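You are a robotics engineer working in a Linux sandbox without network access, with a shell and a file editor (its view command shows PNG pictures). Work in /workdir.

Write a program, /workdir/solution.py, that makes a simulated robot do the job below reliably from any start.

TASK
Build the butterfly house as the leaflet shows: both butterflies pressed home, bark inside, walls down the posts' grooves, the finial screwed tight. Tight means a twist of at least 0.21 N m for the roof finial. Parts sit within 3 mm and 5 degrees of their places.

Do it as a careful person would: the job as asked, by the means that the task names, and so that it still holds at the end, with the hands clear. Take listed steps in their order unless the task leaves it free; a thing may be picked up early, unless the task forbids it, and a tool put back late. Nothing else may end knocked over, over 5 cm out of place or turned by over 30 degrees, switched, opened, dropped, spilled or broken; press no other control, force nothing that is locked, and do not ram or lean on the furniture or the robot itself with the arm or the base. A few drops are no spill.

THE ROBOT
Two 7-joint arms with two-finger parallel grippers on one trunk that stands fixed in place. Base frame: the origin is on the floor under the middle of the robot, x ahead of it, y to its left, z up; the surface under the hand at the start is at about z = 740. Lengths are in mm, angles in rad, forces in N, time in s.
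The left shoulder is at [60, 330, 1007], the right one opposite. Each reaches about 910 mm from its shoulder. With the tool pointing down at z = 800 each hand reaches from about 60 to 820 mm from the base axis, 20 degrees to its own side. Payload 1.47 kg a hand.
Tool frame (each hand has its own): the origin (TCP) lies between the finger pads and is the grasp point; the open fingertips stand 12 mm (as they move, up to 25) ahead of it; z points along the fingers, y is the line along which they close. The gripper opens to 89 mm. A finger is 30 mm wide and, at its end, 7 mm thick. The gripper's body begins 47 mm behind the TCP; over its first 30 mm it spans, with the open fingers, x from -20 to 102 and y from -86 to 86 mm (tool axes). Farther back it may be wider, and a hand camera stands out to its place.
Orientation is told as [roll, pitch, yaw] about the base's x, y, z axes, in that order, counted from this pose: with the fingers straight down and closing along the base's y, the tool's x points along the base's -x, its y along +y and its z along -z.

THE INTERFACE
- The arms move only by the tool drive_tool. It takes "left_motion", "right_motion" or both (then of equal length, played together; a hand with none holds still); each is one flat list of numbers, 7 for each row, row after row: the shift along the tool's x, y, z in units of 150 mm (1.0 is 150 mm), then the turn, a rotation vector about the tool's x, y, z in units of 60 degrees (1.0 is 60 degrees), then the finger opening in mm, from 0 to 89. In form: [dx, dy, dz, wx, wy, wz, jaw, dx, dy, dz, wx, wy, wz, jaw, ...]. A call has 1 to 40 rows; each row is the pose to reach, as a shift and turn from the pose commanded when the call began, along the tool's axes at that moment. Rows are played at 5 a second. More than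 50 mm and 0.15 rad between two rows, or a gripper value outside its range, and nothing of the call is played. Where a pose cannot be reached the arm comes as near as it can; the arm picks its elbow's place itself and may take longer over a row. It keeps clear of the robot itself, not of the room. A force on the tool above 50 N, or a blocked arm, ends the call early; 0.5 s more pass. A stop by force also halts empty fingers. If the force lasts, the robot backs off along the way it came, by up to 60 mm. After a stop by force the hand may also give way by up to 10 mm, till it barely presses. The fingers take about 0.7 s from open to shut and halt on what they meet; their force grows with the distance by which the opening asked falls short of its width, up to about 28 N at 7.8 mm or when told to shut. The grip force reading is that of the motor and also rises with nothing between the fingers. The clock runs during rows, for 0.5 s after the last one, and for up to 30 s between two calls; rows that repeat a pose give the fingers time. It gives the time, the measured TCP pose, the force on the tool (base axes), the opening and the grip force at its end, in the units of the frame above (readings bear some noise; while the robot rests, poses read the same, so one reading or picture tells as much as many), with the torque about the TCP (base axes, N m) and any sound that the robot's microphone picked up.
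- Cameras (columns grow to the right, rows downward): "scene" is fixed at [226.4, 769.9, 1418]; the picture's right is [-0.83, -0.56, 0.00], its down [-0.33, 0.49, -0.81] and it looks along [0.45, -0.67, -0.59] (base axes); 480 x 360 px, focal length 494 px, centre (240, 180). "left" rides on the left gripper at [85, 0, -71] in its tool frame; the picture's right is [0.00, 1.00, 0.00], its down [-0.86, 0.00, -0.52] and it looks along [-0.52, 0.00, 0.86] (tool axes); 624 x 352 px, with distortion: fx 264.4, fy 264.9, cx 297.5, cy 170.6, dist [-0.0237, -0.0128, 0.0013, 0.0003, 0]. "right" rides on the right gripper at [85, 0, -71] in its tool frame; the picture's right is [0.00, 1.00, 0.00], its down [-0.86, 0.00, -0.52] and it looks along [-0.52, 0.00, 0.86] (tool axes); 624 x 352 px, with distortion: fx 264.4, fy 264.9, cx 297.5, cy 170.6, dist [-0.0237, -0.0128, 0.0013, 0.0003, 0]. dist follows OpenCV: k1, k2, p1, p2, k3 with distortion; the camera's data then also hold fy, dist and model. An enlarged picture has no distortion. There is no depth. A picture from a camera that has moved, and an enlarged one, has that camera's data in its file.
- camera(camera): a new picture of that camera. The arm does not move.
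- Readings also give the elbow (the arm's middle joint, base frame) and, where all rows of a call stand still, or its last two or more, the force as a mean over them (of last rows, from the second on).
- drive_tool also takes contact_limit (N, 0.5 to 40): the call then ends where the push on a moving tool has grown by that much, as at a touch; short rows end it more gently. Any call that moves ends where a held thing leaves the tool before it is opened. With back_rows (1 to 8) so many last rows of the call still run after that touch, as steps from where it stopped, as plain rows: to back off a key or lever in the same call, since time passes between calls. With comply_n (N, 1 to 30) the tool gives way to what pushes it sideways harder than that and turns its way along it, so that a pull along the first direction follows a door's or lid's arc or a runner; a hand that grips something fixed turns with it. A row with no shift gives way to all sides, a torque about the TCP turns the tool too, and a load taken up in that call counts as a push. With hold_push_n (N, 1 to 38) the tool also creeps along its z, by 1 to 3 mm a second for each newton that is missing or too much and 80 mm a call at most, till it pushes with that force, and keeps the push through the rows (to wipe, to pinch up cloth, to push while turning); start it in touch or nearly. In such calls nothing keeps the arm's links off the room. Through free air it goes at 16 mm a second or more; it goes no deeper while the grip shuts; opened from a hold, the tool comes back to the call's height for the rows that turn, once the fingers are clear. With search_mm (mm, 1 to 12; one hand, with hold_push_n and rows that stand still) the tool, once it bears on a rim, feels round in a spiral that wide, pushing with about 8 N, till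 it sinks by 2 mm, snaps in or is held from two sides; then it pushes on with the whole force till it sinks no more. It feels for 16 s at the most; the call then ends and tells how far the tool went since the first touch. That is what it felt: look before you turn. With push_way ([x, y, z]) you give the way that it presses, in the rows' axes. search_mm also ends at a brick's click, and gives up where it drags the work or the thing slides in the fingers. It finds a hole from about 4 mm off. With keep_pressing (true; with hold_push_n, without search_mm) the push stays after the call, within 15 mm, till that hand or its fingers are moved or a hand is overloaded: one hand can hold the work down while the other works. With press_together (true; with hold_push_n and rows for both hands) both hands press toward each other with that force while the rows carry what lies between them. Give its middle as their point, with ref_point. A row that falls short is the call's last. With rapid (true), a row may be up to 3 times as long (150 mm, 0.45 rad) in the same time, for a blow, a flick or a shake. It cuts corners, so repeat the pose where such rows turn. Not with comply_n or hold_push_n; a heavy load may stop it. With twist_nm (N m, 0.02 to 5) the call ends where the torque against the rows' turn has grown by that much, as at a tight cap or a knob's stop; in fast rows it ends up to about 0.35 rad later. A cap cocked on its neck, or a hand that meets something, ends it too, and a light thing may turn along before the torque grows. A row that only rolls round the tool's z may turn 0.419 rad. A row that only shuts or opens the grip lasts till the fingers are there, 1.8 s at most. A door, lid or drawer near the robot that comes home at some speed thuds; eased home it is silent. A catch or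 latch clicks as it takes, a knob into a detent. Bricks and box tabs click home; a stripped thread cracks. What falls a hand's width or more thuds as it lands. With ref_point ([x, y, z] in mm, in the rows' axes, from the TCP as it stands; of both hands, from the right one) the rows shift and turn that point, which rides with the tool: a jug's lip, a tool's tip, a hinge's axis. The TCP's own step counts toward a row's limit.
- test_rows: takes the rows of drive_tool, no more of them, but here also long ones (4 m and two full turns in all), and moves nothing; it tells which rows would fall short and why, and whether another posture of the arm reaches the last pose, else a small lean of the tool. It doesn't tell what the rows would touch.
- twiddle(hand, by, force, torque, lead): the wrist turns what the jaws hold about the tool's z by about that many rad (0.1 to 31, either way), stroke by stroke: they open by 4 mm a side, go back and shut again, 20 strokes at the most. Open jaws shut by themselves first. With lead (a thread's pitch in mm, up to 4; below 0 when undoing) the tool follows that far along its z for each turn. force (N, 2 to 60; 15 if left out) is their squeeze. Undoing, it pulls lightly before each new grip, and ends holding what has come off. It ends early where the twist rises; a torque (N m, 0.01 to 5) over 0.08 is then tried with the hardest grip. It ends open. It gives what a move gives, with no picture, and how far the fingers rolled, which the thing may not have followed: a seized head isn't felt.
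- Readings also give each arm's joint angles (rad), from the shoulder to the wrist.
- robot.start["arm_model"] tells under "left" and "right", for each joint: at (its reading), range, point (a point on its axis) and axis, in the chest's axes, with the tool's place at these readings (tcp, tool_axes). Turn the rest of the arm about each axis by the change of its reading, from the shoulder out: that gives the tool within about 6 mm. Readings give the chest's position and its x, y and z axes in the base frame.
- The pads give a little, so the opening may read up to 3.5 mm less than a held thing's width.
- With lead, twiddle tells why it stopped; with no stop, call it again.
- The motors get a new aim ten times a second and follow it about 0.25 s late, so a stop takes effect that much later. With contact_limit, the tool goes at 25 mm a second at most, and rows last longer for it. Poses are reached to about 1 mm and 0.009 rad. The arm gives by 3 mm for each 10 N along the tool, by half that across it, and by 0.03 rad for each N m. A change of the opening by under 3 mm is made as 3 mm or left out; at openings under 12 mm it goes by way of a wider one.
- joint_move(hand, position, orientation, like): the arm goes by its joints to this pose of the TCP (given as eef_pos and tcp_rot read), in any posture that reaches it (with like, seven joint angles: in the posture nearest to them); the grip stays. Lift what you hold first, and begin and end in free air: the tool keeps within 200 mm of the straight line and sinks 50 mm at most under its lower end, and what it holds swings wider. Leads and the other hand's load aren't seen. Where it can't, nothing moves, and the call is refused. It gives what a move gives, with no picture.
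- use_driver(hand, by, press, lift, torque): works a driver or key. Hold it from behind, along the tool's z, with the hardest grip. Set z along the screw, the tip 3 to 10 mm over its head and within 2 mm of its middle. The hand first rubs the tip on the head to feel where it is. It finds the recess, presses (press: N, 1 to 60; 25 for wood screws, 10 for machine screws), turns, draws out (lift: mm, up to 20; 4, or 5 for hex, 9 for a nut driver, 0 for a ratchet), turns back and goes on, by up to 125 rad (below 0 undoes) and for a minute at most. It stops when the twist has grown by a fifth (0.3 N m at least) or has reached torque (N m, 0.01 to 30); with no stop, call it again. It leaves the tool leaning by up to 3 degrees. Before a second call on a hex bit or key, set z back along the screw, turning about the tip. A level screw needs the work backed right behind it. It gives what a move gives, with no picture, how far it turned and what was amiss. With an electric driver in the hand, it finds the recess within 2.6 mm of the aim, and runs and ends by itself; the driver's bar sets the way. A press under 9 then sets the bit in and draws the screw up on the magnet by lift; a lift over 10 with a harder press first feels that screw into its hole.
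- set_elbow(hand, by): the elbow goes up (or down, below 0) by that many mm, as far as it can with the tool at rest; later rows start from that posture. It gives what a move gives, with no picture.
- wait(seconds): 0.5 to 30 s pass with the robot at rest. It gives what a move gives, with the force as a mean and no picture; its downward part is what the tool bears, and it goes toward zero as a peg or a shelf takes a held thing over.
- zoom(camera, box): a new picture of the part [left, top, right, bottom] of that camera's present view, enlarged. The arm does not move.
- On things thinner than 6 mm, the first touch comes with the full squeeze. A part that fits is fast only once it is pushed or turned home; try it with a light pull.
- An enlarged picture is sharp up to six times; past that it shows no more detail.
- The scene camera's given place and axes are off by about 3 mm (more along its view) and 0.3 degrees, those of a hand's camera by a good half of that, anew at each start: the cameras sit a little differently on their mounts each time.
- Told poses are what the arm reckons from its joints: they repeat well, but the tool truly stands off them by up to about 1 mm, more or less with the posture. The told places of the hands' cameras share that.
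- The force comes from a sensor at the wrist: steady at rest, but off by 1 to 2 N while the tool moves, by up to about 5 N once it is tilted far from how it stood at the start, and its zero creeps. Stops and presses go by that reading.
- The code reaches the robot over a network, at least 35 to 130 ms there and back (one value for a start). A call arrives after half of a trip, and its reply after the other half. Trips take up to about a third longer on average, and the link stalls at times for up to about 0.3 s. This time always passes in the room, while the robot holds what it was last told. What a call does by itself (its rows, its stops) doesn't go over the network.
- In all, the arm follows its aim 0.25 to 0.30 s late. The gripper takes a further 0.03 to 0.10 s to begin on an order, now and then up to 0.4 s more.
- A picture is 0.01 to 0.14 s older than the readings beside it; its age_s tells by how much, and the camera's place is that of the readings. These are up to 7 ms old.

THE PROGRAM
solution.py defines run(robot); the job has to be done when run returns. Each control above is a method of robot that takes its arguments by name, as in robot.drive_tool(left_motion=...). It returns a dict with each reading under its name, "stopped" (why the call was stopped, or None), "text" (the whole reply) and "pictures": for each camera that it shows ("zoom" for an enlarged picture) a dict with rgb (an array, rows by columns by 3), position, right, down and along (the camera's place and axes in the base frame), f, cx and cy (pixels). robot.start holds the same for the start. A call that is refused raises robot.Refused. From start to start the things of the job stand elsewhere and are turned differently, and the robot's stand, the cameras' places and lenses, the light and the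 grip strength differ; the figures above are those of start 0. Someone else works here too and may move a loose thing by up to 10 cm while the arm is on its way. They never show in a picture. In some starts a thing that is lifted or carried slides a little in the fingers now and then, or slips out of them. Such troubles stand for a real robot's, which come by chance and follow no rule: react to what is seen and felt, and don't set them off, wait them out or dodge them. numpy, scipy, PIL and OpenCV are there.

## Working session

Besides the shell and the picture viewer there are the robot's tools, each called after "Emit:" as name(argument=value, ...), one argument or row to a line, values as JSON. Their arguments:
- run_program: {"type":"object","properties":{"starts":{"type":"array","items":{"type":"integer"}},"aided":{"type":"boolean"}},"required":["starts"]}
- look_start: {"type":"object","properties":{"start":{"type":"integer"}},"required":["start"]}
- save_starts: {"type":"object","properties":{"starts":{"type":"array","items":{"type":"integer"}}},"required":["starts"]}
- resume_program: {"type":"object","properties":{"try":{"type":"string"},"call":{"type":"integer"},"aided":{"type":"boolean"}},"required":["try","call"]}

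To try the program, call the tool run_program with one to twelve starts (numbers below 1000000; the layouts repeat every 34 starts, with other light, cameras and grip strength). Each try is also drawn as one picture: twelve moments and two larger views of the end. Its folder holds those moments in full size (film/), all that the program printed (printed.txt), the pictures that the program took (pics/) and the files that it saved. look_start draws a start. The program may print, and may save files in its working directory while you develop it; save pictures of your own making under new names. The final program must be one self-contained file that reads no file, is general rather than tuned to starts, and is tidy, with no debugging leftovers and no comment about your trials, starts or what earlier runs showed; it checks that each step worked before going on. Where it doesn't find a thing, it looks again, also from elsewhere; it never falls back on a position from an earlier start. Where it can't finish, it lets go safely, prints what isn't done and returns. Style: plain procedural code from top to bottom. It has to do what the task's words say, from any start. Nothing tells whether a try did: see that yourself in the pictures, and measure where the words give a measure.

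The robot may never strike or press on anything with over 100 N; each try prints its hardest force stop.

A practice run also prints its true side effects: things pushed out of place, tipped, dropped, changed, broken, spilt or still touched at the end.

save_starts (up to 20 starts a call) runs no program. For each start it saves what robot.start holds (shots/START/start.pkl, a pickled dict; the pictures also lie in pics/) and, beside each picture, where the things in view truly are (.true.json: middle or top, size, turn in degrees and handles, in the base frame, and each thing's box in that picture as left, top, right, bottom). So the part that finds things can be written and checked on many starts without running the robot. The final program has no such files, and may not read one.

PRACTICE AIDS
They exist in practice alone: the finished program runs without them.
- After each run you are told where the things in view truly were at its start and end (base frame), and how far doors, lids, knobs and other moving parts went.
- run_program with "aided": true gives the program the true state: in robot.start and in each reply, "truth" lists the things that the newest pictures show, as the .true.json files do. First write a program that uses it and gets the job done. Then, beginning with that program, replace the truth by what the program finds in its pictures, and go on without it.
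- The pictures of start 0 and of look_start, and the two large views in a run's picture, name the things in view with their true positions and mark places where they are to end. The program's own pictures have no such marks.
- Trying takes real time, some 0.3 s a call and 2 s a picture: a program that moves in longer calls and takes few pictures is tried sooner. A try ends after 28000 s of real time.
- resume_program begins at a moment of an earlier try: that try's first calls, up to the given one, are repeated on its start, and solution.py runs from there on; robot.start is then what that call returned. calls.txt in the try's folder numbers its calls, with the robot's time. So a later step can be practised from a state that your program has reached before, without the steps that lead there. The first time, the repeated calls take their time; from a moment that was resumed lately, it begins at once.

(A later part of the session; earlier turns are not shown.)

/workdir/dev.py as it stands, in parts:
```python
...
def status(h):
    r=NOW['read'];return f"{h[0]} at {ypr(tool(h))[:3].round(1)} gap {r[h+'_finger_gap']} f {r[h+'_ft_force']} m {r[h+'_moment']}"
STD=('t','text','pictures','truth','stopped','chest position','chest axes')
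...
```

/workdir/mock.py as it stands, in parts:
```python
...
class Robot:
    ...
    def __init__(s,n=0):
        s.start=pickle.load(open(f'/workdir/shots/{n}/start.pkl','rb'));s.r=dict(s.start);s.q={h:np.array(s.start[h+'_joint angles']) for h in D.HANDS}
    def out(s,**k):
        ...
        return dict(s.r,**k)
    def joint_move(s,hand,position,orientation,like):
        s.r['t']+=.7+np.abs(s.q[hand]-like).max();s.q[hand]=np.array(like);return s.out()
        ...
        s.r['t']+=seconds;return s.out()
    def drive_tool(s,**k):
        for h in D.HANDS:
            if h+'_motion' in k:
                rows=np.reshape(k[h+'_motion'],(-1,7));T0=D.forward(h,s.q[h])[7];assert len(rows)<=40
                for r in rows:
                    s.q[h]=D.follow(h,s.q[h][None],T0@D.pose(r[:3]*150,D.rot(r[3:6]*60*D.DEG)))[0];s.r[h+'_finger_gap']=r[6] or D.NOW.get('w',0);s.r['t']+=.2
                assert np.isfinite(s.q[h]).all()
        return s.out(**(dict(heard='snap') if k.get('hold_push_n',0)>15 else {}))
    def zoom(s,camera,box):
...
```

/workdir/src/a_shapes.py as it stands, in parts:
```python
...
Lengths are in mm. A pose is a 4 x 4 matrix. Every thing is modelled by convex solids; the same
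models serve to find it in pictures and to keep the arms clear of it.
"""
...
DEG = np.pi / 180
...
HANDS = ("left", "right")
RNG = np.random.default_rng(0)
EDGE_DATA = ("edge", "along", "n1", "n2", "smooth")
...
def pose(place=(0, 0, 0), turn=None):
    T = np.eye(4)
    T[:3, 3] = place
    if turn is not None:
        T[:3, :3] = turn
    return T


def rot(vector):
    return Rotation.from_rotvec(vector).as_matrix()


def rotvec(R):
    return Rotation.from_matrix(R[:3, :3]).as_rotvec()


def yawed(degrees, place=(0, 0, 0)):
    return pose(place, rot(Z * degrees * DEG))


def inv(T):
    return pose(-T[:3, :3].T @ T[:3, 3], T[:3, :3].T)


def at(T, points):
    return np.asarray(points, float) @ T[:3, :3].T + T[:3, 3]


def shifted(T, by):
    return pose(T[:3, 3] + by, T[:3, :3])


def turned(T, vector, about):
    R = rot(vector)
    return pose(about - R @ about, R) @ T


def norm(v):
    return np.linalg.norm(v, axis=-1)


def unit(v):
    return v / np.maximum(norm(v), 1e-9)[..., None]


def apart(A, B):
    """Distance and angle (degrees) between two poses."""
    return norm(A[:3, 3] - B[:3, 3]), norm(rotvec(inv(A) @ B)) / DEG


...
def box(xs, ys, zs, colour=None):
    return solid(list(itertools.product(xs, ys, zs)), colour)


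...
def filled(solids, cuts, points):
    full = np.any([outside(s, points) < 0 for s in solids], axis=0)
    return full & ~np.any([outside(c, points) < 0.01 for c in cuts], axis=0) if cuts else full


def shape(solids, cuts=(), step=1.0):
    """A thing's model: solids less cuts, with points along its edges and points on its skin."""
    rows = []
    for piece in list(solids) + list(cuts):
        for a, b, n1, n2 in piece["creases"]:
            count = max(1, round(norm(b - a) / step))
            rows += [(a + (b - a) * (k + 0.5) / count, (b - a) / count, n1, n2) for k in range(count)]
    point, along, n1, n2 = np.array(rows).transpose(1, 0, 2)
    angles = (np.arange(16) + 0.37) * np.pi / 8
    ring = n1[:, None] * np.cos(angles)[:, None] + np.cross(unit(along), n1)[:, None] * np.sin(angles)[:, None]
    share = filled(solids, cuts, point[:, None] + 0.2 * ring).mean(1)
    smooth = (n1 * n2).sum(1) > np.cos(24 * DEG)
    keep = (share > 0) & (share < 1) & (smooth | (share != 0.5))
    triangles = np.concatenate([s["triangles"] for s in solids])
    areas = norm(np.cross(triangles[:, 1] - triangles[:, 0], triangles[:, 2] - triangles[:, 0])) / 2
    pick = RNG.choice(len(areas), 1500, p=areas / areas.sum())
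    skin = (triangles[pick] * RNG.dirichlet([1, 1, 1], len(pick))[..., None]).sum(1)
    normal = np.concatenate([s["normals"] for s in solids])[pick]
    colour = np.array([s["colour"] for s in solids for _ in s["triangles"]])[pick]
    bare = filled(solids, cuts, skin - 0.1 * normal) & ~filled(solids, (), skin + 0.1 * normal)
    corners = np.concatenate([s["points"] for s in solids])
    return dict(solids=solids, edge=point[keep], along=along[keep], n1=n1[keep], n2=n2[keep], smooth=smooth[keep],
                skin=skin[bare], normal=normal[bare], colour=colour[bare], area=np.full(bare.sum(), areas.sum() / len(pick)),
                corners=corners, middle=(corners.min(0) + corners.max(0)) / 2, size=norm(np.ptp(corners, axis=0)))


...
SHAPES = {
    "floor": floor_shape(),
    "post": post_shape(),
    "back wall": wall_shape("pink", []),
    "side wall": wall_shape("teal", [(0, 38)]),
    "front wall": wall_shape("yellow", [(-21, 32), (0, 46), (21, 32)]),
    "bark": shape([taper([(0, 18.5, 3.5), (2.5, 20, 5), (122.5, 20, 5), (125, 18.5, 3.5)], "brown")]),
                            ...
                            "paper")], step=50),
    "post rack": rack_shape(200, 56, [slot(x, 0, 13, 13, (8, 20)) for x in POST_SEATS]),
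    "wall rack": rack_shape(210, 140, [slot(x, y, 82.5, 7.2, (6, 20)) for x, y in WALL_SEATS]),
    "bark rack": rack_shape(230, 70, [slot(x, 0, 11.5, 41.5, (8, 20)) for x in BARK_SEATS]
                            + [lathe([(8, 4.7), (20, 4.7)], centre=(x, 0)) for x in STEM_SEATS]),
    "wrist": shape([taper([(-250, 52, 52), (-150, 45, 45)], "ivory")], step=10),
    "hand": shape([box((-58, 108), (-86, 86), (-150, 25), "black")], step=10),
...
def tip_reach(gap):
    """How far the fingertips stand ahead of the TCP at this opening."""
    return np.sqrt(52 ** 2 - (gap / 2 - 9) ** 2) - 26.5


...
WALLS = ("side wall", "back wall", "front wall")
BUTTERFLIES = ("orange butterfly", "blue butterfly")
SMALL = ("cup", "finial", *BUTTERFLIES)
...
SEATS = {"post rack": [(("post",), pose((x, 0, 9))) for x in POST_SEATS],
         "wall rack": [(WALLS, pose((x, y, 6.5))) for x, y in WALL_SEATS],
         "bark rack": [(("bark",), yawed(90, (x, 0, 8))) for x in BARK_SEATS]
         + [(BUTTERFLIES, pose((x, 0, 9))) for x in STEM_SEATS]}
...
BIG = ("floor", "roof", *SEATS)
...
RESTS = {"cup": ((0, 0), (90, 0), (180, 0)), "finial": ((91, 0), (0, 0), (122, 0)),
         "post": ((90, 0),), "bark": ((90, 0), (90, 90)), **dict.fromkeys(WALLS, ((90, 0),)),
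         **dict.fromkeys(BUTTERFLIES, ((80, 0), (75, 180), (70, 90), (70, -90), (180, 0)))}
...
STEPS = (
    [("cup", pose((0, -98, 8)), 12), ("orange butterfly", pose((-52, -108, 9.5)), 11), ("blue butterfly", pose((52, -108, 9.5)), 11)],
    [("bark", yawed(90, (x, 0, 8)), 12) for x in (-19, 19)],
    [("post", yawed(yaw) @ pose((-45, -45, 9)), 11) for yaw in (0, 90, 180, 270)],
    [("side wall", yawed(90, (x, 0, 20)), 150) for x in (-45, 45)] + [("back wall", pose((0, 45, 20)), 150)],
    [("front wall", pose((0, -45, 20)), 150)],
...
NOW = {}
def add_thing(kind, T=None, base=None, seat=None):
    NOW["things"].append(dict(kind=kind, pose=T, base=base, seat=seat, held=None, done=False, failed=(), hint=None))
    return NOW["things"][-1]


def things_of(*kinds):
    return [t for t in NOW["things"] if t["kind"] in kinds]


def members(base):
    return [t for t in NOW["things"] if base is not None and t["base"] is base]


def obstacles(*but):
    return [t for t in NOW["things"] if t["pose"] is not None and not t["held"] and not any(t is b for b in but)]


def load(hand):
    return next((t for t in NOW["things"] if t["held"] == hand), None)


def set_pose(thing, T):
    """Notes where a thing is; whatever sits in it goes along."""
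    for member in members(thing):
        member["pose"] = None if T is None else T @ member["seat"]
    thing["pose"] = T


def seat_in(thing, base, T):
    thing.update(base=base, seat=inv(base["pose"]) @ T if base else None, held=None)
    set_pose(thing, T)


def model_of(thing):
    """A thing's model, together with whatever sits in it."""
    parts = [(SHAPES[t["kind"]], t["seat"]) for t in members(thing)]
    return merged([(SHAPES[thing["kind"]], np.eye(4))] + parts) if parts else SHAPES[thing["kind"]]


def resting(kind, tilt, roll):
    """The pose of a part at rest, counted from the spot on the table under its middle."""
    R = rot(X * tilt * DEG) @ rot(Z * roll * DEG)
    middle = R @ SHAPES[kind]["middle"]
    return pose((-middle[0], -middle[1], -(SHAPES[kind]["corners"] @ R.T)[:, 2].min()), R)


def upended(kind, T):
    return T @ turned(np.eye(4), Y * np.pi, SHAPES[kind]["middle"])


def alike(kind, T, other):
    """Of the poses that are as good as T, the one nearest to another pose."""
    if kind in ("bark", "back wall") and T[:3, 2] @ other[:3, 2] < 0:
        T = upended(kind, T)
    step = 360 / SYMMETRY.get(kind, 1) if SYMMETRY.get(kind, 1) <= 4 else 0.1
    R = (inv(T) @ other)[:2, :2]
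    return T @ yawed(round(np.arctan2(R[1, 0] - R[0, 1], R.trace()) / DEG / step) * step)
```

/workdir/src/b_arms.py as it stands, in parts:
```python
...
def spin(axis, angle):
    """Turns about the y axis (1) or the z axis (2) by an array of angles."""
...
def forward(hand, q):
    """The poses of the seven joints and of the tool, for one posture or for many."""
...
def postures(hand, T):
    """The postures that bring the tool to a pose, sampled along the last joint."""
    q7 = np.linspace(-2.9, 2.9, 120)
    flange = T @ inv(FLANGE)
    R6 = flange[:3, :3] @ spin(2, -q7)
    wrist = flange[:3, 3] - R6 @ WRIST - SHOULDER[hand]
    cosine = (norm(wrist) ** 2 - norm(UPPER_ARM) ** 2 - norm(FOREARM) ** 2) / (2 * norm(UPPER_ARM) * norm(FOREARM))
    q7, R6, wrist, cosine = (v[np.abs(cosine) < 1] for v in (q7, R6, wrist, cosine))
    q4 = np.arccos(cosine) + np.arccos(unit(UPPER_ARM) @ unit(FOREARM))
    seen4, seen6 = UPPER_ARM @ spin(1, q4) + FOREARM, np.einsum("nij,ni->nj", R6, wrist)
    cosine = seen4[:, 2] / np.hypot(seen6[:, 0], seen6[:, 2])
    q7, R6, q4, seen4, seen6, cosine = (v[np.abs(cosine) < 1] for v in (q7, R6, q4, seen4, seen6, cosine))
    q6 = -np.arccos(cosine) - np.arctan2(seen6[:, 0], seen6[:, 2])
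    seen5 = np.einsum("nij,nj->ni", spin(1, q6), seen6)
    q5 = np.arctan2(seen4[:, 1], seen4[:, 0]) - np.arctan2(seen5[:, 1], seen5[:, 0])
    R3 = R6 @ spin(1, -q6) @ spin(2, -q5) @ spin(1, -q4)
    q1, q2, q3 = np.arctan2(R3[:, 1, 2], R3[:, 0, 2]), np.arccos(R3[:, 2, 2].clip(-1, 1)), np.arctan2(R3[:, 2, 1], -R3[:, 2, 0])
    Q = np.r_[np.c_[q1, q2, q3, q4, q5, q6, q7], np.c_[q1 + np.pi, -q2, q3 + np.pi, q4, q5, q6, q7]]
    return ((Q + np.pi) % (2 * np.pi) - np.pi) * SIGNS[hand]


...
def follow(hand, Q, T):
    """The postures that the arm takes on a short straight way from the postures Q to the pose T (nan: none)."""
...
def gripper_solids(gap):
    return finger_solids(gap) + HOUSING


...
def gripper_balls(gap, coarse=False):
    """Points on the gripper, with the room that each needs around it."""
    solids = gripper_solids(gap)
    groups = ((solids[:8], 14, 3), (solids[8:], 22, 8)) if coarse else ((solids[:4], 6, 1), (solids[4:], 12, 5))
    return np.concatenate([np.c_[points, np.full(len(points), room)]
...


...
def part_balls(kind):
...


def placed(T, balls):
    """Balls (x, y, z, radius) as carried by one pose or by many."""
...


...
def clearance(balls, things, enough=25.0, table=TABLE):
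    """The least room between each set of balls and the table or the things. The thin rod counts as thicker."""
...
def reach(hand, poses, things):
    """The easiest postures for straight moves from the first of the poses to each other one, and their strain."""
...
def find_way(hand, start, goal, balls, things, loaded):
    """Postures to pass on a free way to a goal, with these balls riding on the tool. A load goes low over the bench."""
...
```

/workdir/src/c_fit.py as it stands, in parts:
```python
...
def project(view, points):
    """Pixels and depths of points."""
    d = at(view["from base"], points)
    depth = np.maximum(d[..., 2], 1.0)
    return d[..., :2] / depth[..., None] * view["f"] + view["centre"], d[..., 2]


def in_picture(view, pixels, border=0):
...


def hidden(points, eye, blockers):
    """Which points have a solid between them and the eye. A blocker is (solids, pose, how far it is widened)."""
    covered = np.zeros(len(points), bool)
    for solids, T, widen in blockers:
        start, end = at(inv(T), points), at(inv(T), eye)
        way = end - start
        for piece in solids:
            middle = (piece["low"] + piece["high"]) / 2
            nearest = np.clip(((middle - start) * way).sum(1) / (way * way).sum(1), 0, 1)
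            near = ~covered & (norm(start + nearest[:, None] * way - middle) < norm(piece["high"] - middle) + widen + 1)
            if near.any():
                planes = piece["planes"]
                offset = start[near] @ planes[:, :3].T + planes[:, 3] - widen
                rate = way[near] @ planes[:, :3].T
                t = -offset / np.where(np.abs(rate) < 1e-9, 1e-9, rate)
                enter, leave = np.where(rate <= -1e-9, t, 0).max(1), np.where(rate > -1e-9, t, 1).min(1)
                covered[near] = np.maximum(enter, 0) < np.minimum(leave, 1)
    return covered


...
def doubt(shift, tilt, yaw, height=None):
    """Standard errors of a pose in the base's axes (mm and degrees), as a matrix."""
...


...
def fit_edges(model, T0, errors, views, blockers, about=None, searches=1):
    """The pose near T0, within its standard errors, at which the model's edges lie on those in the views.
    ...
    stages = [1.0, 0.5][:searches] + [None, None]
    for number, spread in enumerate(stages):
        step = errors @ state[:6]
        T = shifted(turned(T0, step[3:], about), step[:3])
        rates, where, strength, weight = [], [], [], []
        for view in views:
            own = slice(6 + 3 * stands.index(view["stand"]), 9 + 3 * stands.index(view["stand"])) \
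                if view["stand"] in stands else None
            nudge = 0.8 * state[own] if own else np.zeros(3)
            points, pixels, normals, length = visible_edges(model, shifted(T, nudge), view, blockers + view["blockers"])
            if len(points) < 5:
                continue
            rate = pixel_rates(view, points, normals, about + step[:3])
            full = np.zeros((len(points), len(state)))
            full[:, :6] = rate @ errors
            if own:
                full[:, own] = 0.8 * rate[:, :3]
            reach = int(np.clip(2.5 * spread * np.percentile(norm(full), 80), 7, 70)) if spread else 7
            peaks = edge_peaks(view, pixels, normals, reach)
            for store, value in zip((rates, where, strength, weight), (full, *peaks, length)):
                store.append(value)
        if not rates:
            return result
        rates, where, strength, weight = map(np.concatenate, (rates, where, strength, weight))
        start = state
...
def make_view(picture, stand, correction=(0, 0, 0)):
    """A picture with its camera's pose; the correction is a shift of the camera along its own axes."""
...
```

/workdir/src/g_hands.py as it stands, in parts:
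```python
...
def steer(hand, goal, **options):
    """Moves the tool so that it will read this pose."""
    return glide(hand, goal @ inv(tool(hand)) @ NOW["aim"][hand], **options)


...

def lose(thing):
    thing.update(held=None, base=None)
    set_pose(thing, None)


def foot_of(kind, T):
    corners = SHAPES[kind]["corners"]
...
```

```bash
cd /workdir && cat > src/e_find.py <<'E'


# ---------------------------------------------------------------- finding things

# Brightness, red less green and green less blue (logarithms, counted from the bench's wood), and their spreads.
TINTS = {"wood": (-0.08, -0.01, 0, 0.3, 0.03, 0.04), "ivory": (0.1, -0.11, -0.16, 0.35, 0.04, 0.06),
         "slate": (-0.5, -0.22, -0.25, 0.3, 0.04, 0.04), "pink": (-0.45, 0.41, -0.34, 0.3, 0.08, 0.07),
         "teal": (-0.75, -0.75, -0.12, 0.4, 0.2, 0.08), "yellow": (-0.4, 0.1, 0.9, 0.3, 0.08, 0.3),
         "cedar": (-0.35, 0.25, 0.19, 0.25, 0.05, 0.06), "red": (-0.66, 0.87, -0.07, 0.3, 0.16, 0.08),
         "brown": (-1.2, 0.17, 0.05, 0.4, 0.09, 0.07), "copper": (-0.6, 0.52, 0.45, 0.6, 0.17, 0.22),
         "green": (-0.68, -0.7, 0.45, 0.35, 0.25, 0.17), "navy": (-0.8, -0.33, -0.7, 0.45, 0.18, 0.25),
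         "black": (-1.4, -0.05, -0.1, 0.45, 0.08, 0.14)}
# How much each tint speaks for a colour that is made up of several.
MIXES = {"orange": dict(copper=1, cedar=1, black=0.5, brown=0.5, navy=-2), "black": dict(black=1, brown=0.7),
         "blue": dict(navy=1, slate=0.5, black=0.5, copper=-2, cedar=-1), "pine": dict(wood=0, ivory=0, cedar=0),
         "copper": dict(copper=1, cedar=0.7, red=0.5, brown=0.3), "brown": dict(brown=1, black=0.3)}
# Where the hands look from: x, y to the hand's own side, heading and lean.
STATIONS = ((575, 230, 0, 28), (500, 160, 35, 30), (640, 400, -25, 30), (690, 170, 0, 38), (480, 330, -10, 12))


def backdrop(view, known):
    """For each pixel, the depth and the colour of what is known to be there."""
    height, width = view["rgb"].shape[:2]
    grid = np.stack(np.meshgrid(np.arange(0.5, width, 2), np.arange(0.5, height, 2)), -1)
    rays = np.dstack([(grid - view["centre"]) / view["f"], np.ones(grid.shape[:2])]) @ view["from base"][:3, :3]
    depth, colour = np.full(grid.shape[:2], 5000.0), np.full(grid.shape[:2], "wood", object)
    for solids, T, widen in known + view["blockers"]:
        for piece in solids:
            pixels, ahead = project(view, at(T, piece["points"]))
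            (left, top), (right, bottom) = (np.array([pixels.min(0) - 8, pixels.max(0) + 10]) / 2).clip(0, width).astype(int)
            patch = np.s_[top:bottom, left:right]
            if ahead.max() > 1 and rays[patch].size:
                normals = piece["planes"][:, :3] @ T[:3, :3].T
                rate = rays[patch] @ normals.T + 1e-9
                t = (1.5 - piece["planes"][:, 3] - normals @ (view["eye"] - T[:3, 3])) / rate
                enter, leave = np.where(rate < 0, t, 0).max(-1), np.where(rate > 0, t, 5000).min(-1)
                hit = (enter < leave) & (enter < depth[patch]) & (leave > 15)
                depth[patch][hit], colour[patch][hit] = enter[hit], piece["colour"]
    return (np.repeat(np.repeat(v, 2, 0), 2, 1)[:height, :width] for v in (depth, colour))


def evidence(view, colours, known):
    """For each colour a map that is 1 where the picture shows it unlooked for and -1 where it shows the backdrop."""
    if "shares" not in view:
        log = np.log((view["smooth"] + 10) / (NOW["wood"][view["hand"]] + 10)).astype(np.float32)
        tint = np.stack([log.mean(-1), log[..., 0] - log[..., 1], log[..., 1] - log[..., 2]], -1)
        likely = {name: (1 + (((tint - np.float32(v[:3])) / np.float32(v[3:])) ** 2).sum(-1) / 6) ** -5 / np.prod(v[3:])
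                  for name, v in TINTS.items()}
        total = sum(likely.values()) + 0.3
        view["shares"] = {name: value / total for name, value in likely.items()}
    depth, behind = backdrop(view, known)
    masks = {name: np.zeros(depth.shape, bool) for name in TINTS}
    for colour in set(behind[::2, ::2].ravel()):
        for name, weight in MIXES.get(colour, {colour: 1}).items():
            if name in TINTS and weight >= 0.5:
                masks[name] |= behind == colour
    maps = []
    for colour in colours:
        mix = MIXES.get(colour, {colour: 1})
        maps.append(-0.3 + sum(share * (0.3 + np.where(masks[name], min(0, mix.get(name, -1)), mix.get(name, -0.3)))
                               for name, share in view["shares"].items()))
    return np.pad(np.array(maps), ((0, 0), (1, 1), (1, 1))), np.pad(depth, 1)


def colour_scorer(model, views, known):
    """A function that tells for poses how much of a thing's colour they account for, and how purely; and the pixels
    of its rarest colour, as rays, with the points of the model that have that colour."""
    few = slice(None, None, len(model["skin"]) // 200 + 1)
    skin, normal, area = (model[key][few] for key in ("skin", "normal", "area"))
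    colours, index = np.unique(model["colour"][few], return_inverse=True)
    sights = [(view, *evidence(view, colours, known)) for view in views]

    def score(poses):
        R, place = poses[:, :3, :3], poses[:, None, :3, 3]
        points, total, seen = skin @ R.transpose(0, 2, 1) + place, 0, area.sum() / 50
        for view, maps, depths in sights:
            pixels, depth = project(view, points)
            x, y = np.rint(pixels + 1).clip(0, np.array(depths.shape[::-1]) - 1).astype(int).transpose(2, 0, 1)
            facing_eye = (unit((view["eye"] - place) @ R - skin) * normal).sum(-1).clip(0)
            weight = facing_eye * area * (depth < depths[y, x] + 6)
            total, seen = total + (maps[index, y, x] * weight).sum(1), seen + weight.sum(1)
        return total / (area.sum() / 4 * len(views)), total / seen

    counts = sum((maps > 0.5).sum((1, 2)) for _, maps, _ in sights) + 1e9 * (np.bincount(index) < 0.1 * len(index))
    key = np.where(counts < 8, np.inf, counts).argmin()
    rays = []
    for view, maps, _ in sights:
        pixels = np.argwhere(maps[key] > 0.5)[:, ::-1] - 1
        ways = np.c_[(pixels - view["centre"]) / view["f"], np.ones(len(pixels))] @ view["from base"][:3, :3]
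        rays.append(np.c_[np.tile(view["eye"], (len(ways), 1)), ways][ways[:, 2] < -0.1])
    return score, np.concatenate(rays), skin[index == key]


def on_rays(rays, heights):
    return rays[:, :3] + rays[:, 3:] * ((heights - rays[:, 2]) / rays[:, 5])[:, None]


def seats_for(thing):
    """The seats of racks and house that a part could be in: each with its base and its pose there."""
    seats = [(rack, T) for rack in things_of(*SEATS) for kinds, T in SEATS[rack["kind"]] if thing["kind"] in kinds]
    seats += [(things_of("floor")[0], T) for step in STEPS for kind, T, _ in step if kind == thing["kind"]]
    return [(base, T) for base, T in seats if base["pose"] is not None
            and all(t is thing or norm((t["seat"] - T)[:3, 3]) > 8 for t in members(base))]


def candidates(thing, model, views, known):
    """Likely poses of a thing, the best first: its score, the pose, and whether it rests flat or in a seat."""
    kind, middle = thing["kind"], model["middle"]
    score, rays, skin = colour_scorer(model, views, known)
    poses = [base["pose"] @ T @ yawed(yaw) for base, T in seats_for(thing) for yaw in range(0, 360, 20 if kind in BUTTERFLIES else 360)]
    found = [(score(T[None])[0][0] + 0.05, T, True) for T in poses]
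    spots = on_rays(rays, TABLE + 25)
    cell, crowd = np.unique(np.rint(spots[:, :2] / model["size"] * 3), axis=0, return_inverse=True, return_counts=True)[1:]
    chance = (spots[:, 0] > 350) * (spots[:, 0] < 900) * (np.abs(spots[:, 1]) < 850) * np.minimum(1, 25 / crowd[cell.ravel()])
    rests = [resting(kind, *rest)[:3, :3] for rest in RESTS.get(kind, ((0, 0),))]
    classes = [([rest], True) for rest in rests] + [(rests + [np.eye(3)], False)] * (kind not in ("floor", *SEATS))
    corners = model["corners"][::len(model["corners"]) // 100 + 1]
    for turns, flat in classes if chance.any() else ():
        count = 1200 if flat else 3000
        tilt = RNG.normal(size=(count, 3)) * (0.45, 0.2, 0) * (RNG.random((count, 3)) < 0.7) * (not flat)
        R = spin(2, RNG.uniform(-np.pi, np.pi, count)) @ rot(tilt) @ RNG.choice(turns, count)
        height = TABLE - (R[:, 2] @ corners.T).min(1) + 20 * (RNG.random(count) < 0.3) * (not flat)
        points = np.einsum("nij,nj->ni", R, RNG.choice(skin, count))
        tries = np.tile(np.eye(4), (count, 1, 1))
        tries[:, :3, :3] = R
        tries[:, :3, 3] = on_rays(rays[RNG.choice(len(rays), count, p=chance / chance.sum())], height + points[:, 2]) - points
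        scores = score(tries)[0]
        for _ in range(4):
            best = tries[scores.argmax()]
            scores[(norm(tries[:, :3, :3] @ middle + tries[:, :3, 3] - at(best, middle)) < 0.3 * model["size"])
                   & ((tries[:, :3, :3] * best[:3, :3]).sum((1, 2)) > 2.4)] = -9
            for shrink in (1, 0.6, 0.35, 0.2) if flat else (1, 0.7, 0.5, 0.35, 0.25, 0.15, 0.1):
                steps = RNG.normal(size=(80, 6)) * shrink * (np.arange(80) > 0)[:, None] \
                    * np.r_[0.08 * model["size"] * np.array([1, 1, not flat]), 0.22 * np.array([not flat, not flat, 1])]
                near = np.tile(best, (80, 1, 1))
                near[:, :3, :3] = rot(steps[:, 3:]) @ best[:3, :3]
                near[:, :3, 3] = at(best, middle) + steps[:, :3] - near[:, :3, :3] @ middle
                near[:, 2, 3] = np.maximum(near[:, 2, 3], TABLE - (near[:, 2, :3] @ corners.T).min(1))
                rated = score(near)[0]
                best = near[rated.argmax()]
            room = clearance(placed(best, part_balls(kind)), obstacles(thing, *members(thing)), 20.0, -np.inf)
            if room > -9 and (flat or room < 12) or kind in SEATS:
                found.append((rated.max() - 0.06 * (not flat), best, flat))
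    return sorted(found, key=lambda c: -c[0])


def twins(kind, T):
    """The poses that look nearly the same as this one."""
    poses = [T]
    if kind in ("floor", "bark rack"):
        poses.append(T @ turned(np.eye(4), Z * np.pi, SHAPES[kind]["middle"]))
    if kind == "post rack":
        poses += [T @ pose((x, 0, 0)) for x in (-50, 50)]
    if kind == "post":
        poses += [T @ yawed(yaw) for yaw in (90, 180, 270)]
    if T[2, 2] < 0.8 and kind in ("post", "cup", "side wall", "front wall"):
        poses += [upended(kind, U) for U in poses]
    return poses


def sees(hand, point):
    x, y, z = at(inv(tool(hand) @ CAMERA), point)
    return abs(x) < z and -0.6 * z < y < 0.6 * z and not hidden(point[None], at(tool(hand), CAMERA[:3, 3]), arm_blockers(OTHER[hand]))[0]


def close_views(hand, kind, T):
    """An enlarged view of a thing and, if it is tall, one of its top."""
    corners = SHAPES[kind]["corners"]
    views = [zoom(hand, at(T, np.r_[corners, corners + 150 * Z * (kind in SEATS)]), 1.15 + 25 / SHAPES[kind]["size"])]
    if kind in ("post", "bark", *WALLS):
        views.append(zoom(hand, at(T, corners[corners[:, 2] > corners[:, 2].max() - 12]), 1.7))
    return views


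def loose_errors(model, T, shift):
    """Standard errors for a thing that may lie in any way: each turn moves its skin by about as much as the shift."""
    skin = model["skin"] - model["middle"]
    radii = np.sqrt((skin ** 2).sum(1).mean() - (skin ** 2).mean(0))
    return np.kron(np.eye(2), T[:3, :3]) @ np.diag(np.r_[[shift] * 3, np.minimum(shift / radii, 0.25)])


def level_errors(thing, model, T, shift):
    """Standard errors for a thing that rests flat or in a seat."""
    tilt = 0.25 if thing["kind"] in BIG else 1.5 if T[2, 2] > 0.9 or thing["kind"] not in SMALL else 4
    return doubt(shift, tilt, min(12, 130 * shift / model["size"]), 1.0)


def best_fit(fits):
    """Of rival fits, the one that accounts for most edges."""
    return max(fits, key=lambda fit: (fit["match"] - 0.3) * fit["length"] ** 0.5)


def has_its_colour(thing, T, views, known):
    """Whether a thing's colour is there, more than that of its like."""
    family = next((kinds for kinds in (WALLS, BUTTERFLIES) if thing["kind"] in kinds), ())
    purity = {kind: colour_scorer(SHAPES[kind], views, known)[0](T[None])[1][0] for kind in {thing["kind"], *family}}
    return purity[thing["kind"]] >= max(0.1, *purity.values())


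def settle_in(thing, T):
    """Notes a thing's pose, and the seat that it is in."""
    for base, seat in seats_for(thing):
        off = at(inv(base["pose"] @ seat), alike(thing["kind"], T, base["pose"] @ seat)[:3, 3])
        highest = 125 if thing["kind"] in WALLS and base["kind"] == "floor" else 13
        if norm(off[:2]) < 6 and -7 < off[2] < highest and abs(T[2, 2]) > 0.98:
            return seat_in(thing, base, alike(thing["kind"], T, base["pose"] @ seat) if T[2, 2] < 0 else T)
    seat_in(thing, None, T)


def find(thing, views):
    """Looks for a thing in overviews from where the hands stand, and checks the likely places in enlarged views."""
    kind, model, known = thing["kind"], model_of(thing), blockers(thing, *members(thing))
    ranked = candidates(thing, model, views, known)
    for _ in range(4):
        if not ranked or ranked[0][0] < 0.08:
            return
        T = ranked[0][1]
        middle = at(T, model["middle"])
        hands = sorted((hand for hand in HANDS if sees(hand, middle)), key=lambda hand: -norm(tool(hand)[:3, 3] - middle))
        close = [view for hand in hands for view in close_views(hand, kind, T)[:1 + (hand == hands[-1])]]
        here = [c for c in sorted(candidates(thing, model, close[:len(hands)], known) if close else (), key=lambda c: -c[0])
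                if norm(at(c[1], model["middle"]) - middle) < 0.4 * model["size"]]
        here = [c for c in here if c[0] > 0.7 * here[0][0]][:6 if kind in SMALL else 2] + ranked[:1]
        ranked = [c for c in ranked if norm(at(c[1], model["middle"]) - middle) > 0.3 * model["size"]]
        if close:
            fit = best_fit(fit_edges(model, U, level_errors(thing, model, U, 3) if flat else loose_errors(model, U, 3),
                                     close, known, searches=2) for _, T, flat in here for U in twins(kind, T))
            if fit["match"] > 0.5 and fit["length"] > 150 and has_its_colour(thing, fit["pose"], close[:len(hands)], known):
                return settle_in(thing, fit["pose"])


def check_stock(rack):
    """Looks at each part that a rack should hold, and at how it is turned."""
    hand = min(HANDS, key=lambda h: norm(at(tool(h), CAMERA[:3, 3]) - rack["pose"][:3, 3]))
    for thing in members(rack):
        kind, known = thing["kind"], blockers(thing)
        views = close_views(hand, kind, thing["pose"])
        fit = best_fit(fit_edges(SHAPES[kind], T, doubt(1.2, 1.5, 1.5, 0.7), views, known, searches=2)
                       for T in twins(kind, thing["pose"]))
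        if fit["match"] > 0.45 and has_its_colour(thing, fit["pose"], views[:1], known):
            seat_in(thing, rack, fit["pose"])
        else:
            lose(thing)


def overview(hand):
    """A view of the bench from a hand; the first one also gauges the camera and the light."""
    if hand not in NOW["gauged"] and not load(hand):
        error = mount_error(take_view(hand, (130, 200, 470, 352)))
        if error is not None:
            NOW["mount"][hand] = error
            NOW["gauged"].add(hand)
    view = take_view(hand, (45, 0, 555, 288))
    if hand not in NOW["wood"]:
        bench = np.array(list(itertools.product(range(430, 850, 10), range(-550, 550, 10), [TABLE])))
        pixels = project(view, bench)[0]
        x, y = pixels[in_picture(view, pixels) & ~hidden(bench, view["eye"], view["blockers"])].astype(int).T
        NOW["wood"][hand] = np.median(view["smooth"][y, x], axis=0)
    return view


def lost():
    return [t for t in NOW["things"] if t["pose"] is None and t["base"] is None and not t["held"]]


def look_for_lost():
    """Looks over the bench, from more and more places, until every thing's pose is known."""
    for number, (x, y, heading, lean) in enumerate(STATIONS):
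        if not lost():
            break
        hands = [hand for hand in HANDS if not load(hand) or number > 1]
        for hand in hands:
            if not load(hand) and NOW["gap"][hand] < 89:
                set_gap(hand, 89)
            rise(hand)
        for hand in sorted(hands, key=lambda h: SIDE[h] * tool(h)[1, 3]) * 2:
            station = leaning((x, SIDE[hand] * y, 1150), SIDE[hand] * heading, lean, 180)
            with contextlib.suppress(Trouble):
                if load(hand):
                    park(hand)
                elif apart(tool(hand), station)[0] > 10:
                    go_to(hand, station)
        views = [overview(hand) for hand in HANDS]
        for thing in NOW["things"]:
            if any(thing is t for t in lost()):
                find(thing, views)
                if thing["kind"] in SEATS and thing["pose"] is not None:
                    check_stock(thing)
    return not lost()
E
python3 - <<'E'
p='/workdir/src/a_shapes.py';s=open(p).read()
s=s.replace("bare = filled(solids, cuts, skin - 0.1 * normal) & ~filled(solids, (), skin + 0.1 * normal)","bare = ~filled(solids, (), skin + 0.1 * normal)")
s=s.replace(', failed=(), hint=None))',', failed=()))')
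s=s.replace('''def model_of(thing):''','''def lose(thing):
    thing.update(held=None, base=None, done=False)
    set_pose(thing, None)


def model_of(thing):''')
open(p,'w').write(s)
p='/workdir/src/c_fit.py';s=open(p).read()
s=s.replace('''            nudge = 0.8 * state[own] if own else np.zeros(3)''','''            slack = np.hypot(0.6, 0.003 * norm(view["eye"] - about))
            nudge = slack * state[own] if own else np.zeros(3)''')
s=s.replace("full[:, own] = 0.8 * rate[:, :3]","full[:, own] = slack * rate[:, :3]")
open(p,'w').write(s)
E
cat > src/d_robot.py <<'E'


# ---------------------------------------------------------------- moving and looking

OTHER = {"left": "right", "right": "left"}
ABOVE_ALL = TABLE + 270


class Trouble(Exception):
    """A step did not go as meant."""


def order(control, **arguments):
    try:
        reply = getattr(NOW["robot"], control)(**arguments)
    except NOW["robot"].Refused as refusal:
        raise Trouble(f"{control} was refused: {refusal}")
    NOW["read"].update(reply)
    NOW["heard"] += str(reply.get("heard", ""))
    NOW["at rest"] = control in ("wait", "zoom")
    return reply


def rest():
    """Lets the arms come to rest, before they look or measure."""
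    if not NOW["at rest"]:
        order("wait", seconds=0.5)


def reading(hand, name):
    return np.array(NOW["read"][f"{hand}_{name}"], float)


def tool(hand):
    return pose(reading(hand, "eef_pos"), Rotation.from_euler("xyz", reading(hand, "tcp_rot")).as_matrix() @ DOWN)


def play(hand, poses, **options):
    """Moves the tool through poses, one to a row. Tells whether it got to the last one without a stop."""
    for first in range(0, len(poses), 20):
        part = poses[first:first + 20]
        steps = [inv(NOW["aim"][hand]) @ T for T in part]
        rows = [float(v) for step in steps for v in (*step[:3, 3] / 150, *rotvec(step) / (60 * DEG), NOW["gap"][hand])]
        reply = order("drive_tool", **{hand + "_motion": rows}, **options)
        distance, angle = apart(tool(hand), part[-1])
        if reply["stopped"] or distance > 3.5 or angle > 2 or "hold_push_n" in options:
            NOW["aim"][hand] = tool(hand)
            return False
        NOW["aim"][hand] = part[-1]
    return True


def glide(hand, goal, speed=120, **options):
    """Moves the tool straight to a pose. Tells whether it got there without a stop."""
    start = NOW["aim"][hand]
    step = inv(start) @ goal
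    count = int(max(norm(step[:3, 3]) / (speed / 5), norm(rotvec(step)) / 0.12)) + 1
    return play(hand, [start @ pose(step[:3, 3] * k / count, rot(rotvec(step) * k / count)) for k in range(1, count + 1)],
                **options)


def steer(hand, goal, **options):
    """Moves the tool so that it will read this pose."""
    return glide(hand, goal @ inv(tool(hand)) @ NOW["aim"][hand], **options)


def set_gap(hand, gap):
    NOW["gap"][hand] = gap
    order("drive_tool", **{hand + "_motion": [0.0] * 6 + [float(gap)]})


def riders(hand):
    """The balls that ride on a tool: the gripper's and those of what it holds, also as it would hang after a slide."""
    thing = load(hand)
    balls = gripper_balls(round(float(reading(hand, "finger_gap")) / 4) * 4, True)
    sags = [np.eye(4), pose(-15 * tool(hand)[2, :3])] if thing else []
    return np.concatenate([balls] + [placed(sag @ thing["grip"], part_balls(thing["kind"])) for sag in sags])


def arm_things(hand):
    """An arm and its load, as things that the other one has to keep clear of."""
    frames, thing = forward(hand, reading(hand, "joint angles")), load(hand)
    return [dict(kind=kind, pose=frames[k]) for kind, k in (("hand", 7), ("wrist", 7), ("forearm", 4))] \
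        + ([dict(kind=thing["kind"], pose=frames[7] @ thing["grip"])] if thing else [])


def within_range(balls, thing):
    """Which balls could meet a thing if someone had moved it."""
    near = np.zeros(balls.shape[:-1], bool)
    for piece in SHAPES[thing["kind"]]["solids"]:
        points = at(thing["pose"], piece["points"])
        centre = points[:, :2].mean(0)
        near |= (norm(balls[..., :2] - centre) < norm(points[:, :2] - centre).max() + 100) \
            & (balls[..., 2] - balls[..., 3] < points[:, 2].max() + 10)
    return near


def swing(hand, q):
    """Takes an arm to a posture by its joints. Tells whether it got there."""
    T = forward(hand, q)[7]
    reply = order("joint_move", hand=hand, position=T[:3, 3].tolist(), like=q.tolist(),
                  orientation=Rotation.from_matrix(T[:3, :3] @ DOWN).as_euler("xyz").tolist())
    arrived = not reply["stopped"] and apart(tool(hand), T)[0] < 5
    NOW["aim"][hand] = T if arrived else tool(hand)
    return arrived


def travel(hand, goal):
    """Takes an arm to a posture, around whatever stands in the way.

    In free air an empty hand goes by its joints. Near things it first makes sure that they still stand there, and
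    it feels its way down."""
    things = [t for t in obstacles() if t["kind"] != "leaflet"]
    unknown = [dict(kind="haze", pose=np.eye(4))] * (bool(lost()) and lowest(hand) > ABOVE_ALL - 15)
    way = find_way(hand, reading(hand, "joint angles"), goal, riders(hand), obstacles() + arm_things(OTHER[hand]) + unknown,
                   load(hand) is not None)
    if way is None:
        raise Trouble("there is no free way")
    for a, b in zip(way, way[1:]):
        tools = forward(hand, np.linspace(a, b, 21))[7]
        count = int(20 * max(max(d / 24, angle / 6) for d, angle in map(apart, tools, tools[1:]))) + 1
        Q = np.linspace(a, b, count + 1)
        tools = forward(hand, Q)[7]
        balls = placed(tools, riders(hand))
        near = np.array([within_range(balls[1:], t) for t in things] + [balls[1:, :, 2] < TABLE + 50])
        sinking = ((balls[:-1, :, 2] - balls[1:, :, 2]) * near.any(0)).max(1) > 3
        care = np.where(sinking, 2, near.any((0, 2)) | bool(load(hand)))
        for level, run in itertools.groupby(range(count), care.__getitem__):
            run = list(run)
            for part in np.array_split(run, len(run) // 9 + 1 if level else int(np.abs(b - a).max() * len(run) / count / 1.7) + 1):
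                if norm(tools[part[-1] + 1, :2, 3] - tool(hand)[:2, 3]) > 15 or level == 2:
                    check_ahead(hand, [t for t, close in zip(things, near) if t["kind"] in BIG and close[part].any()])
                if not (play(hand, tools[part + 1], **dict(contact_limit=10) if level == 2 else {}) if level
                        else swing(hand, Q[part[-1] + 1])):
                    if level == 2 and clearance(placed(tool(hand), riders(hand)), things) > 0:
                        steer(hand, tools[part[0]], speed=60)
                    raise Trouble("the arm stopped on its way")
    if np.abs(reading(hand, "joint angles") - goal).max() > 0.3 and clearance(placed(tool(hand), riders(hand)), things) > 12:
        swing(hand, goal)


def go_to(hand, T):
    way = reach(hand, [T], obstacles() + arm_things(OTHER[hand]))
    if way is None:
        raise Trouble("a pose is out of reach")
    travel(hand, way[0][0])


def lowest(hand):
    return placed(tool(hand), riders(hand))[:, 2].min()


def rise(hand):
    """Takes a hand up above everything on the bench."""
    if lowest(hand) < ABOVE_ALL:
        q = follow(hand, reading(hand, "joint angles")[None], shifted(tool(hand), (ABOVE_ALL + 15 - lowest(hand)) * Z))
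        if np.isfinite(q).all():
            with contextlib.suppress(Trouble):
                travel(hand, q[0])


def leaning(place, heading, lean, roll=0):
    """A tool pose that points down and leans toward a heading; with no roll the camera is on the near side."""
    return pose(place, rot(Z * heading * DEG) @ rot(-Y * lean * DEG) @ DOWN @ rot(Z * roll * DEG))


def facing(place, point):
    """A tool pose from which the camera sees a point well above the fingers."""
    x, y, z = np.subtract(point, place)
    return leaning(place, np.arctan2(y, x) / DEG, np.clip(np.arctan2(np.hypot(x, y) + 90, -z) / DEG - 27, 0, 48))


def park(hand, watched=(570, 0, 800)):
    """Takes a hand out of the other one's way, with its camera toward a point."""
    T = facing((420, SIDE[hand] * 490, 1130), watched)
    distance, angle = apart(tool(hand), T)
    if distance > 10 or angle > 12:
        go_to(hand, T)


def arm_blockers(hand):
    return [(gripper_solids(round(float(reading(hand, "finger_gap")))), tool(hand), 2.0)] \
        + [(SHAPES[t["kind"]]["solids"], t["pose"], 0.0) for t in arm_things(hand)[1:3]]


def blockers(*but):
    """What may hide these things from a camera: the other things, wherever they stand or are held."""
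    return [(SHAPES[t["kind"]]["solids"], t["pose"], -0.1 if any(t is b["base"] for b in but) else 1.0)
            for t in obstacles(*but) if t["kind"] != "leaflet"] \
        + [(SHAPES[t["kind"]]["solids"], tool(t["held"]) @ t["grip"], 2.0)
           for t in NOW["things"] if t["held"] and not any(t is b for b in but)]


def take_view(hand, box):
    rest()
    picture = order("zoom", camera=hand, box=[float(v) for v in box])["pictures"]["zoom"]
    view = make_view(picture, (hand, *np.rint(NOW["aim"][hand][:3, 3] / 20)), NOW["mount"][hand])
    view.update(hand=hand, tool=tool(hand), gap=float(reading(hand, "finger_gap")))
    view["blockers"] = [(gripper_solids(round(view["gap"]))[:-3], view["tool"], 1.5), *arm_blockers(OTHER[hand])]
    return view


def zoom(hand, points, margin=1.2):
    """An enlarged view from a hand's camera that holds these points."""
    lens = NOW["robot"].start["pictures"][hand]
    size = np.array(lens["rgb"].shape[1::-1], float)
    rays = at(inv(tool(hand) @ CAMERA), points)
    least = min(max(1 / 12, lens["f"] / rays[:, 2].clip(10).mean() / 16), 1 / 2)
    rays = (rays[:, :2] / np.maximum(rays[:, 2:], 10)).clip((-1.3, -0.75), (1.3, 0.75))
    r2 = (rays ** 2).sum(1, keepdims=True)
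    pixels = rays * (1 + lens["dist"][0] * r2 + lens["dist"][1] * r2 ** 2) * lens["f"] + (lens["cx"], lens["cy"])
    half = size * np.clip((np.ptp(pixels, axis=0) / size).max() * margin / 2, least, 1 / 2)
    middle = ((pixels.min(0) + pixels.max(0)) / 2).clip(half, size - half)
    return take_view(hand, np.r_[middle - half, middle + half])


def mount_error(view):
    """How far a hand's camera sits off its told place, along its own axes, from the rims of the finger pads."""
    half, tip = view["gap"] / 2, tip_reach(view["gap"]) - 0.7
    pads = shape([box((-15, 13), (side * half, side * (half + 0.1)), (tip - 28, tip)) for side in (-1, 1)], step=0.5)
    x, y, z = pads["edge"].T
    rims = (np.abs(y) < half + 0.01) & ((z > tip - 0.01) | (x < -14.99))
    pads.update({key: pads[key][rims] for key in EDGE_DATA})
    fit = fit_edges(pads, view["tool"], doubt(2.5, 0.02, 0.02), [dict(view, blockers=[])], [], view["eye"], 2)
    return view["from base"][:3, :3] @ (view["tool"] - fit["pose"])[:3, 3] if fit["match"] > 0.6 else None
E
python3 - <<'E'
p='/workdir/src/a_shapes.py';s=open(p).read()
s=s.replace('''    "wrist": shape(''','''    "haze": shape([box((380, 1100), (-900, 900), (700, 985), "paper")], step=200),
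    "wrist": shape(''')
open(p,'w').write(s)
E
```

```text
(no output)
```

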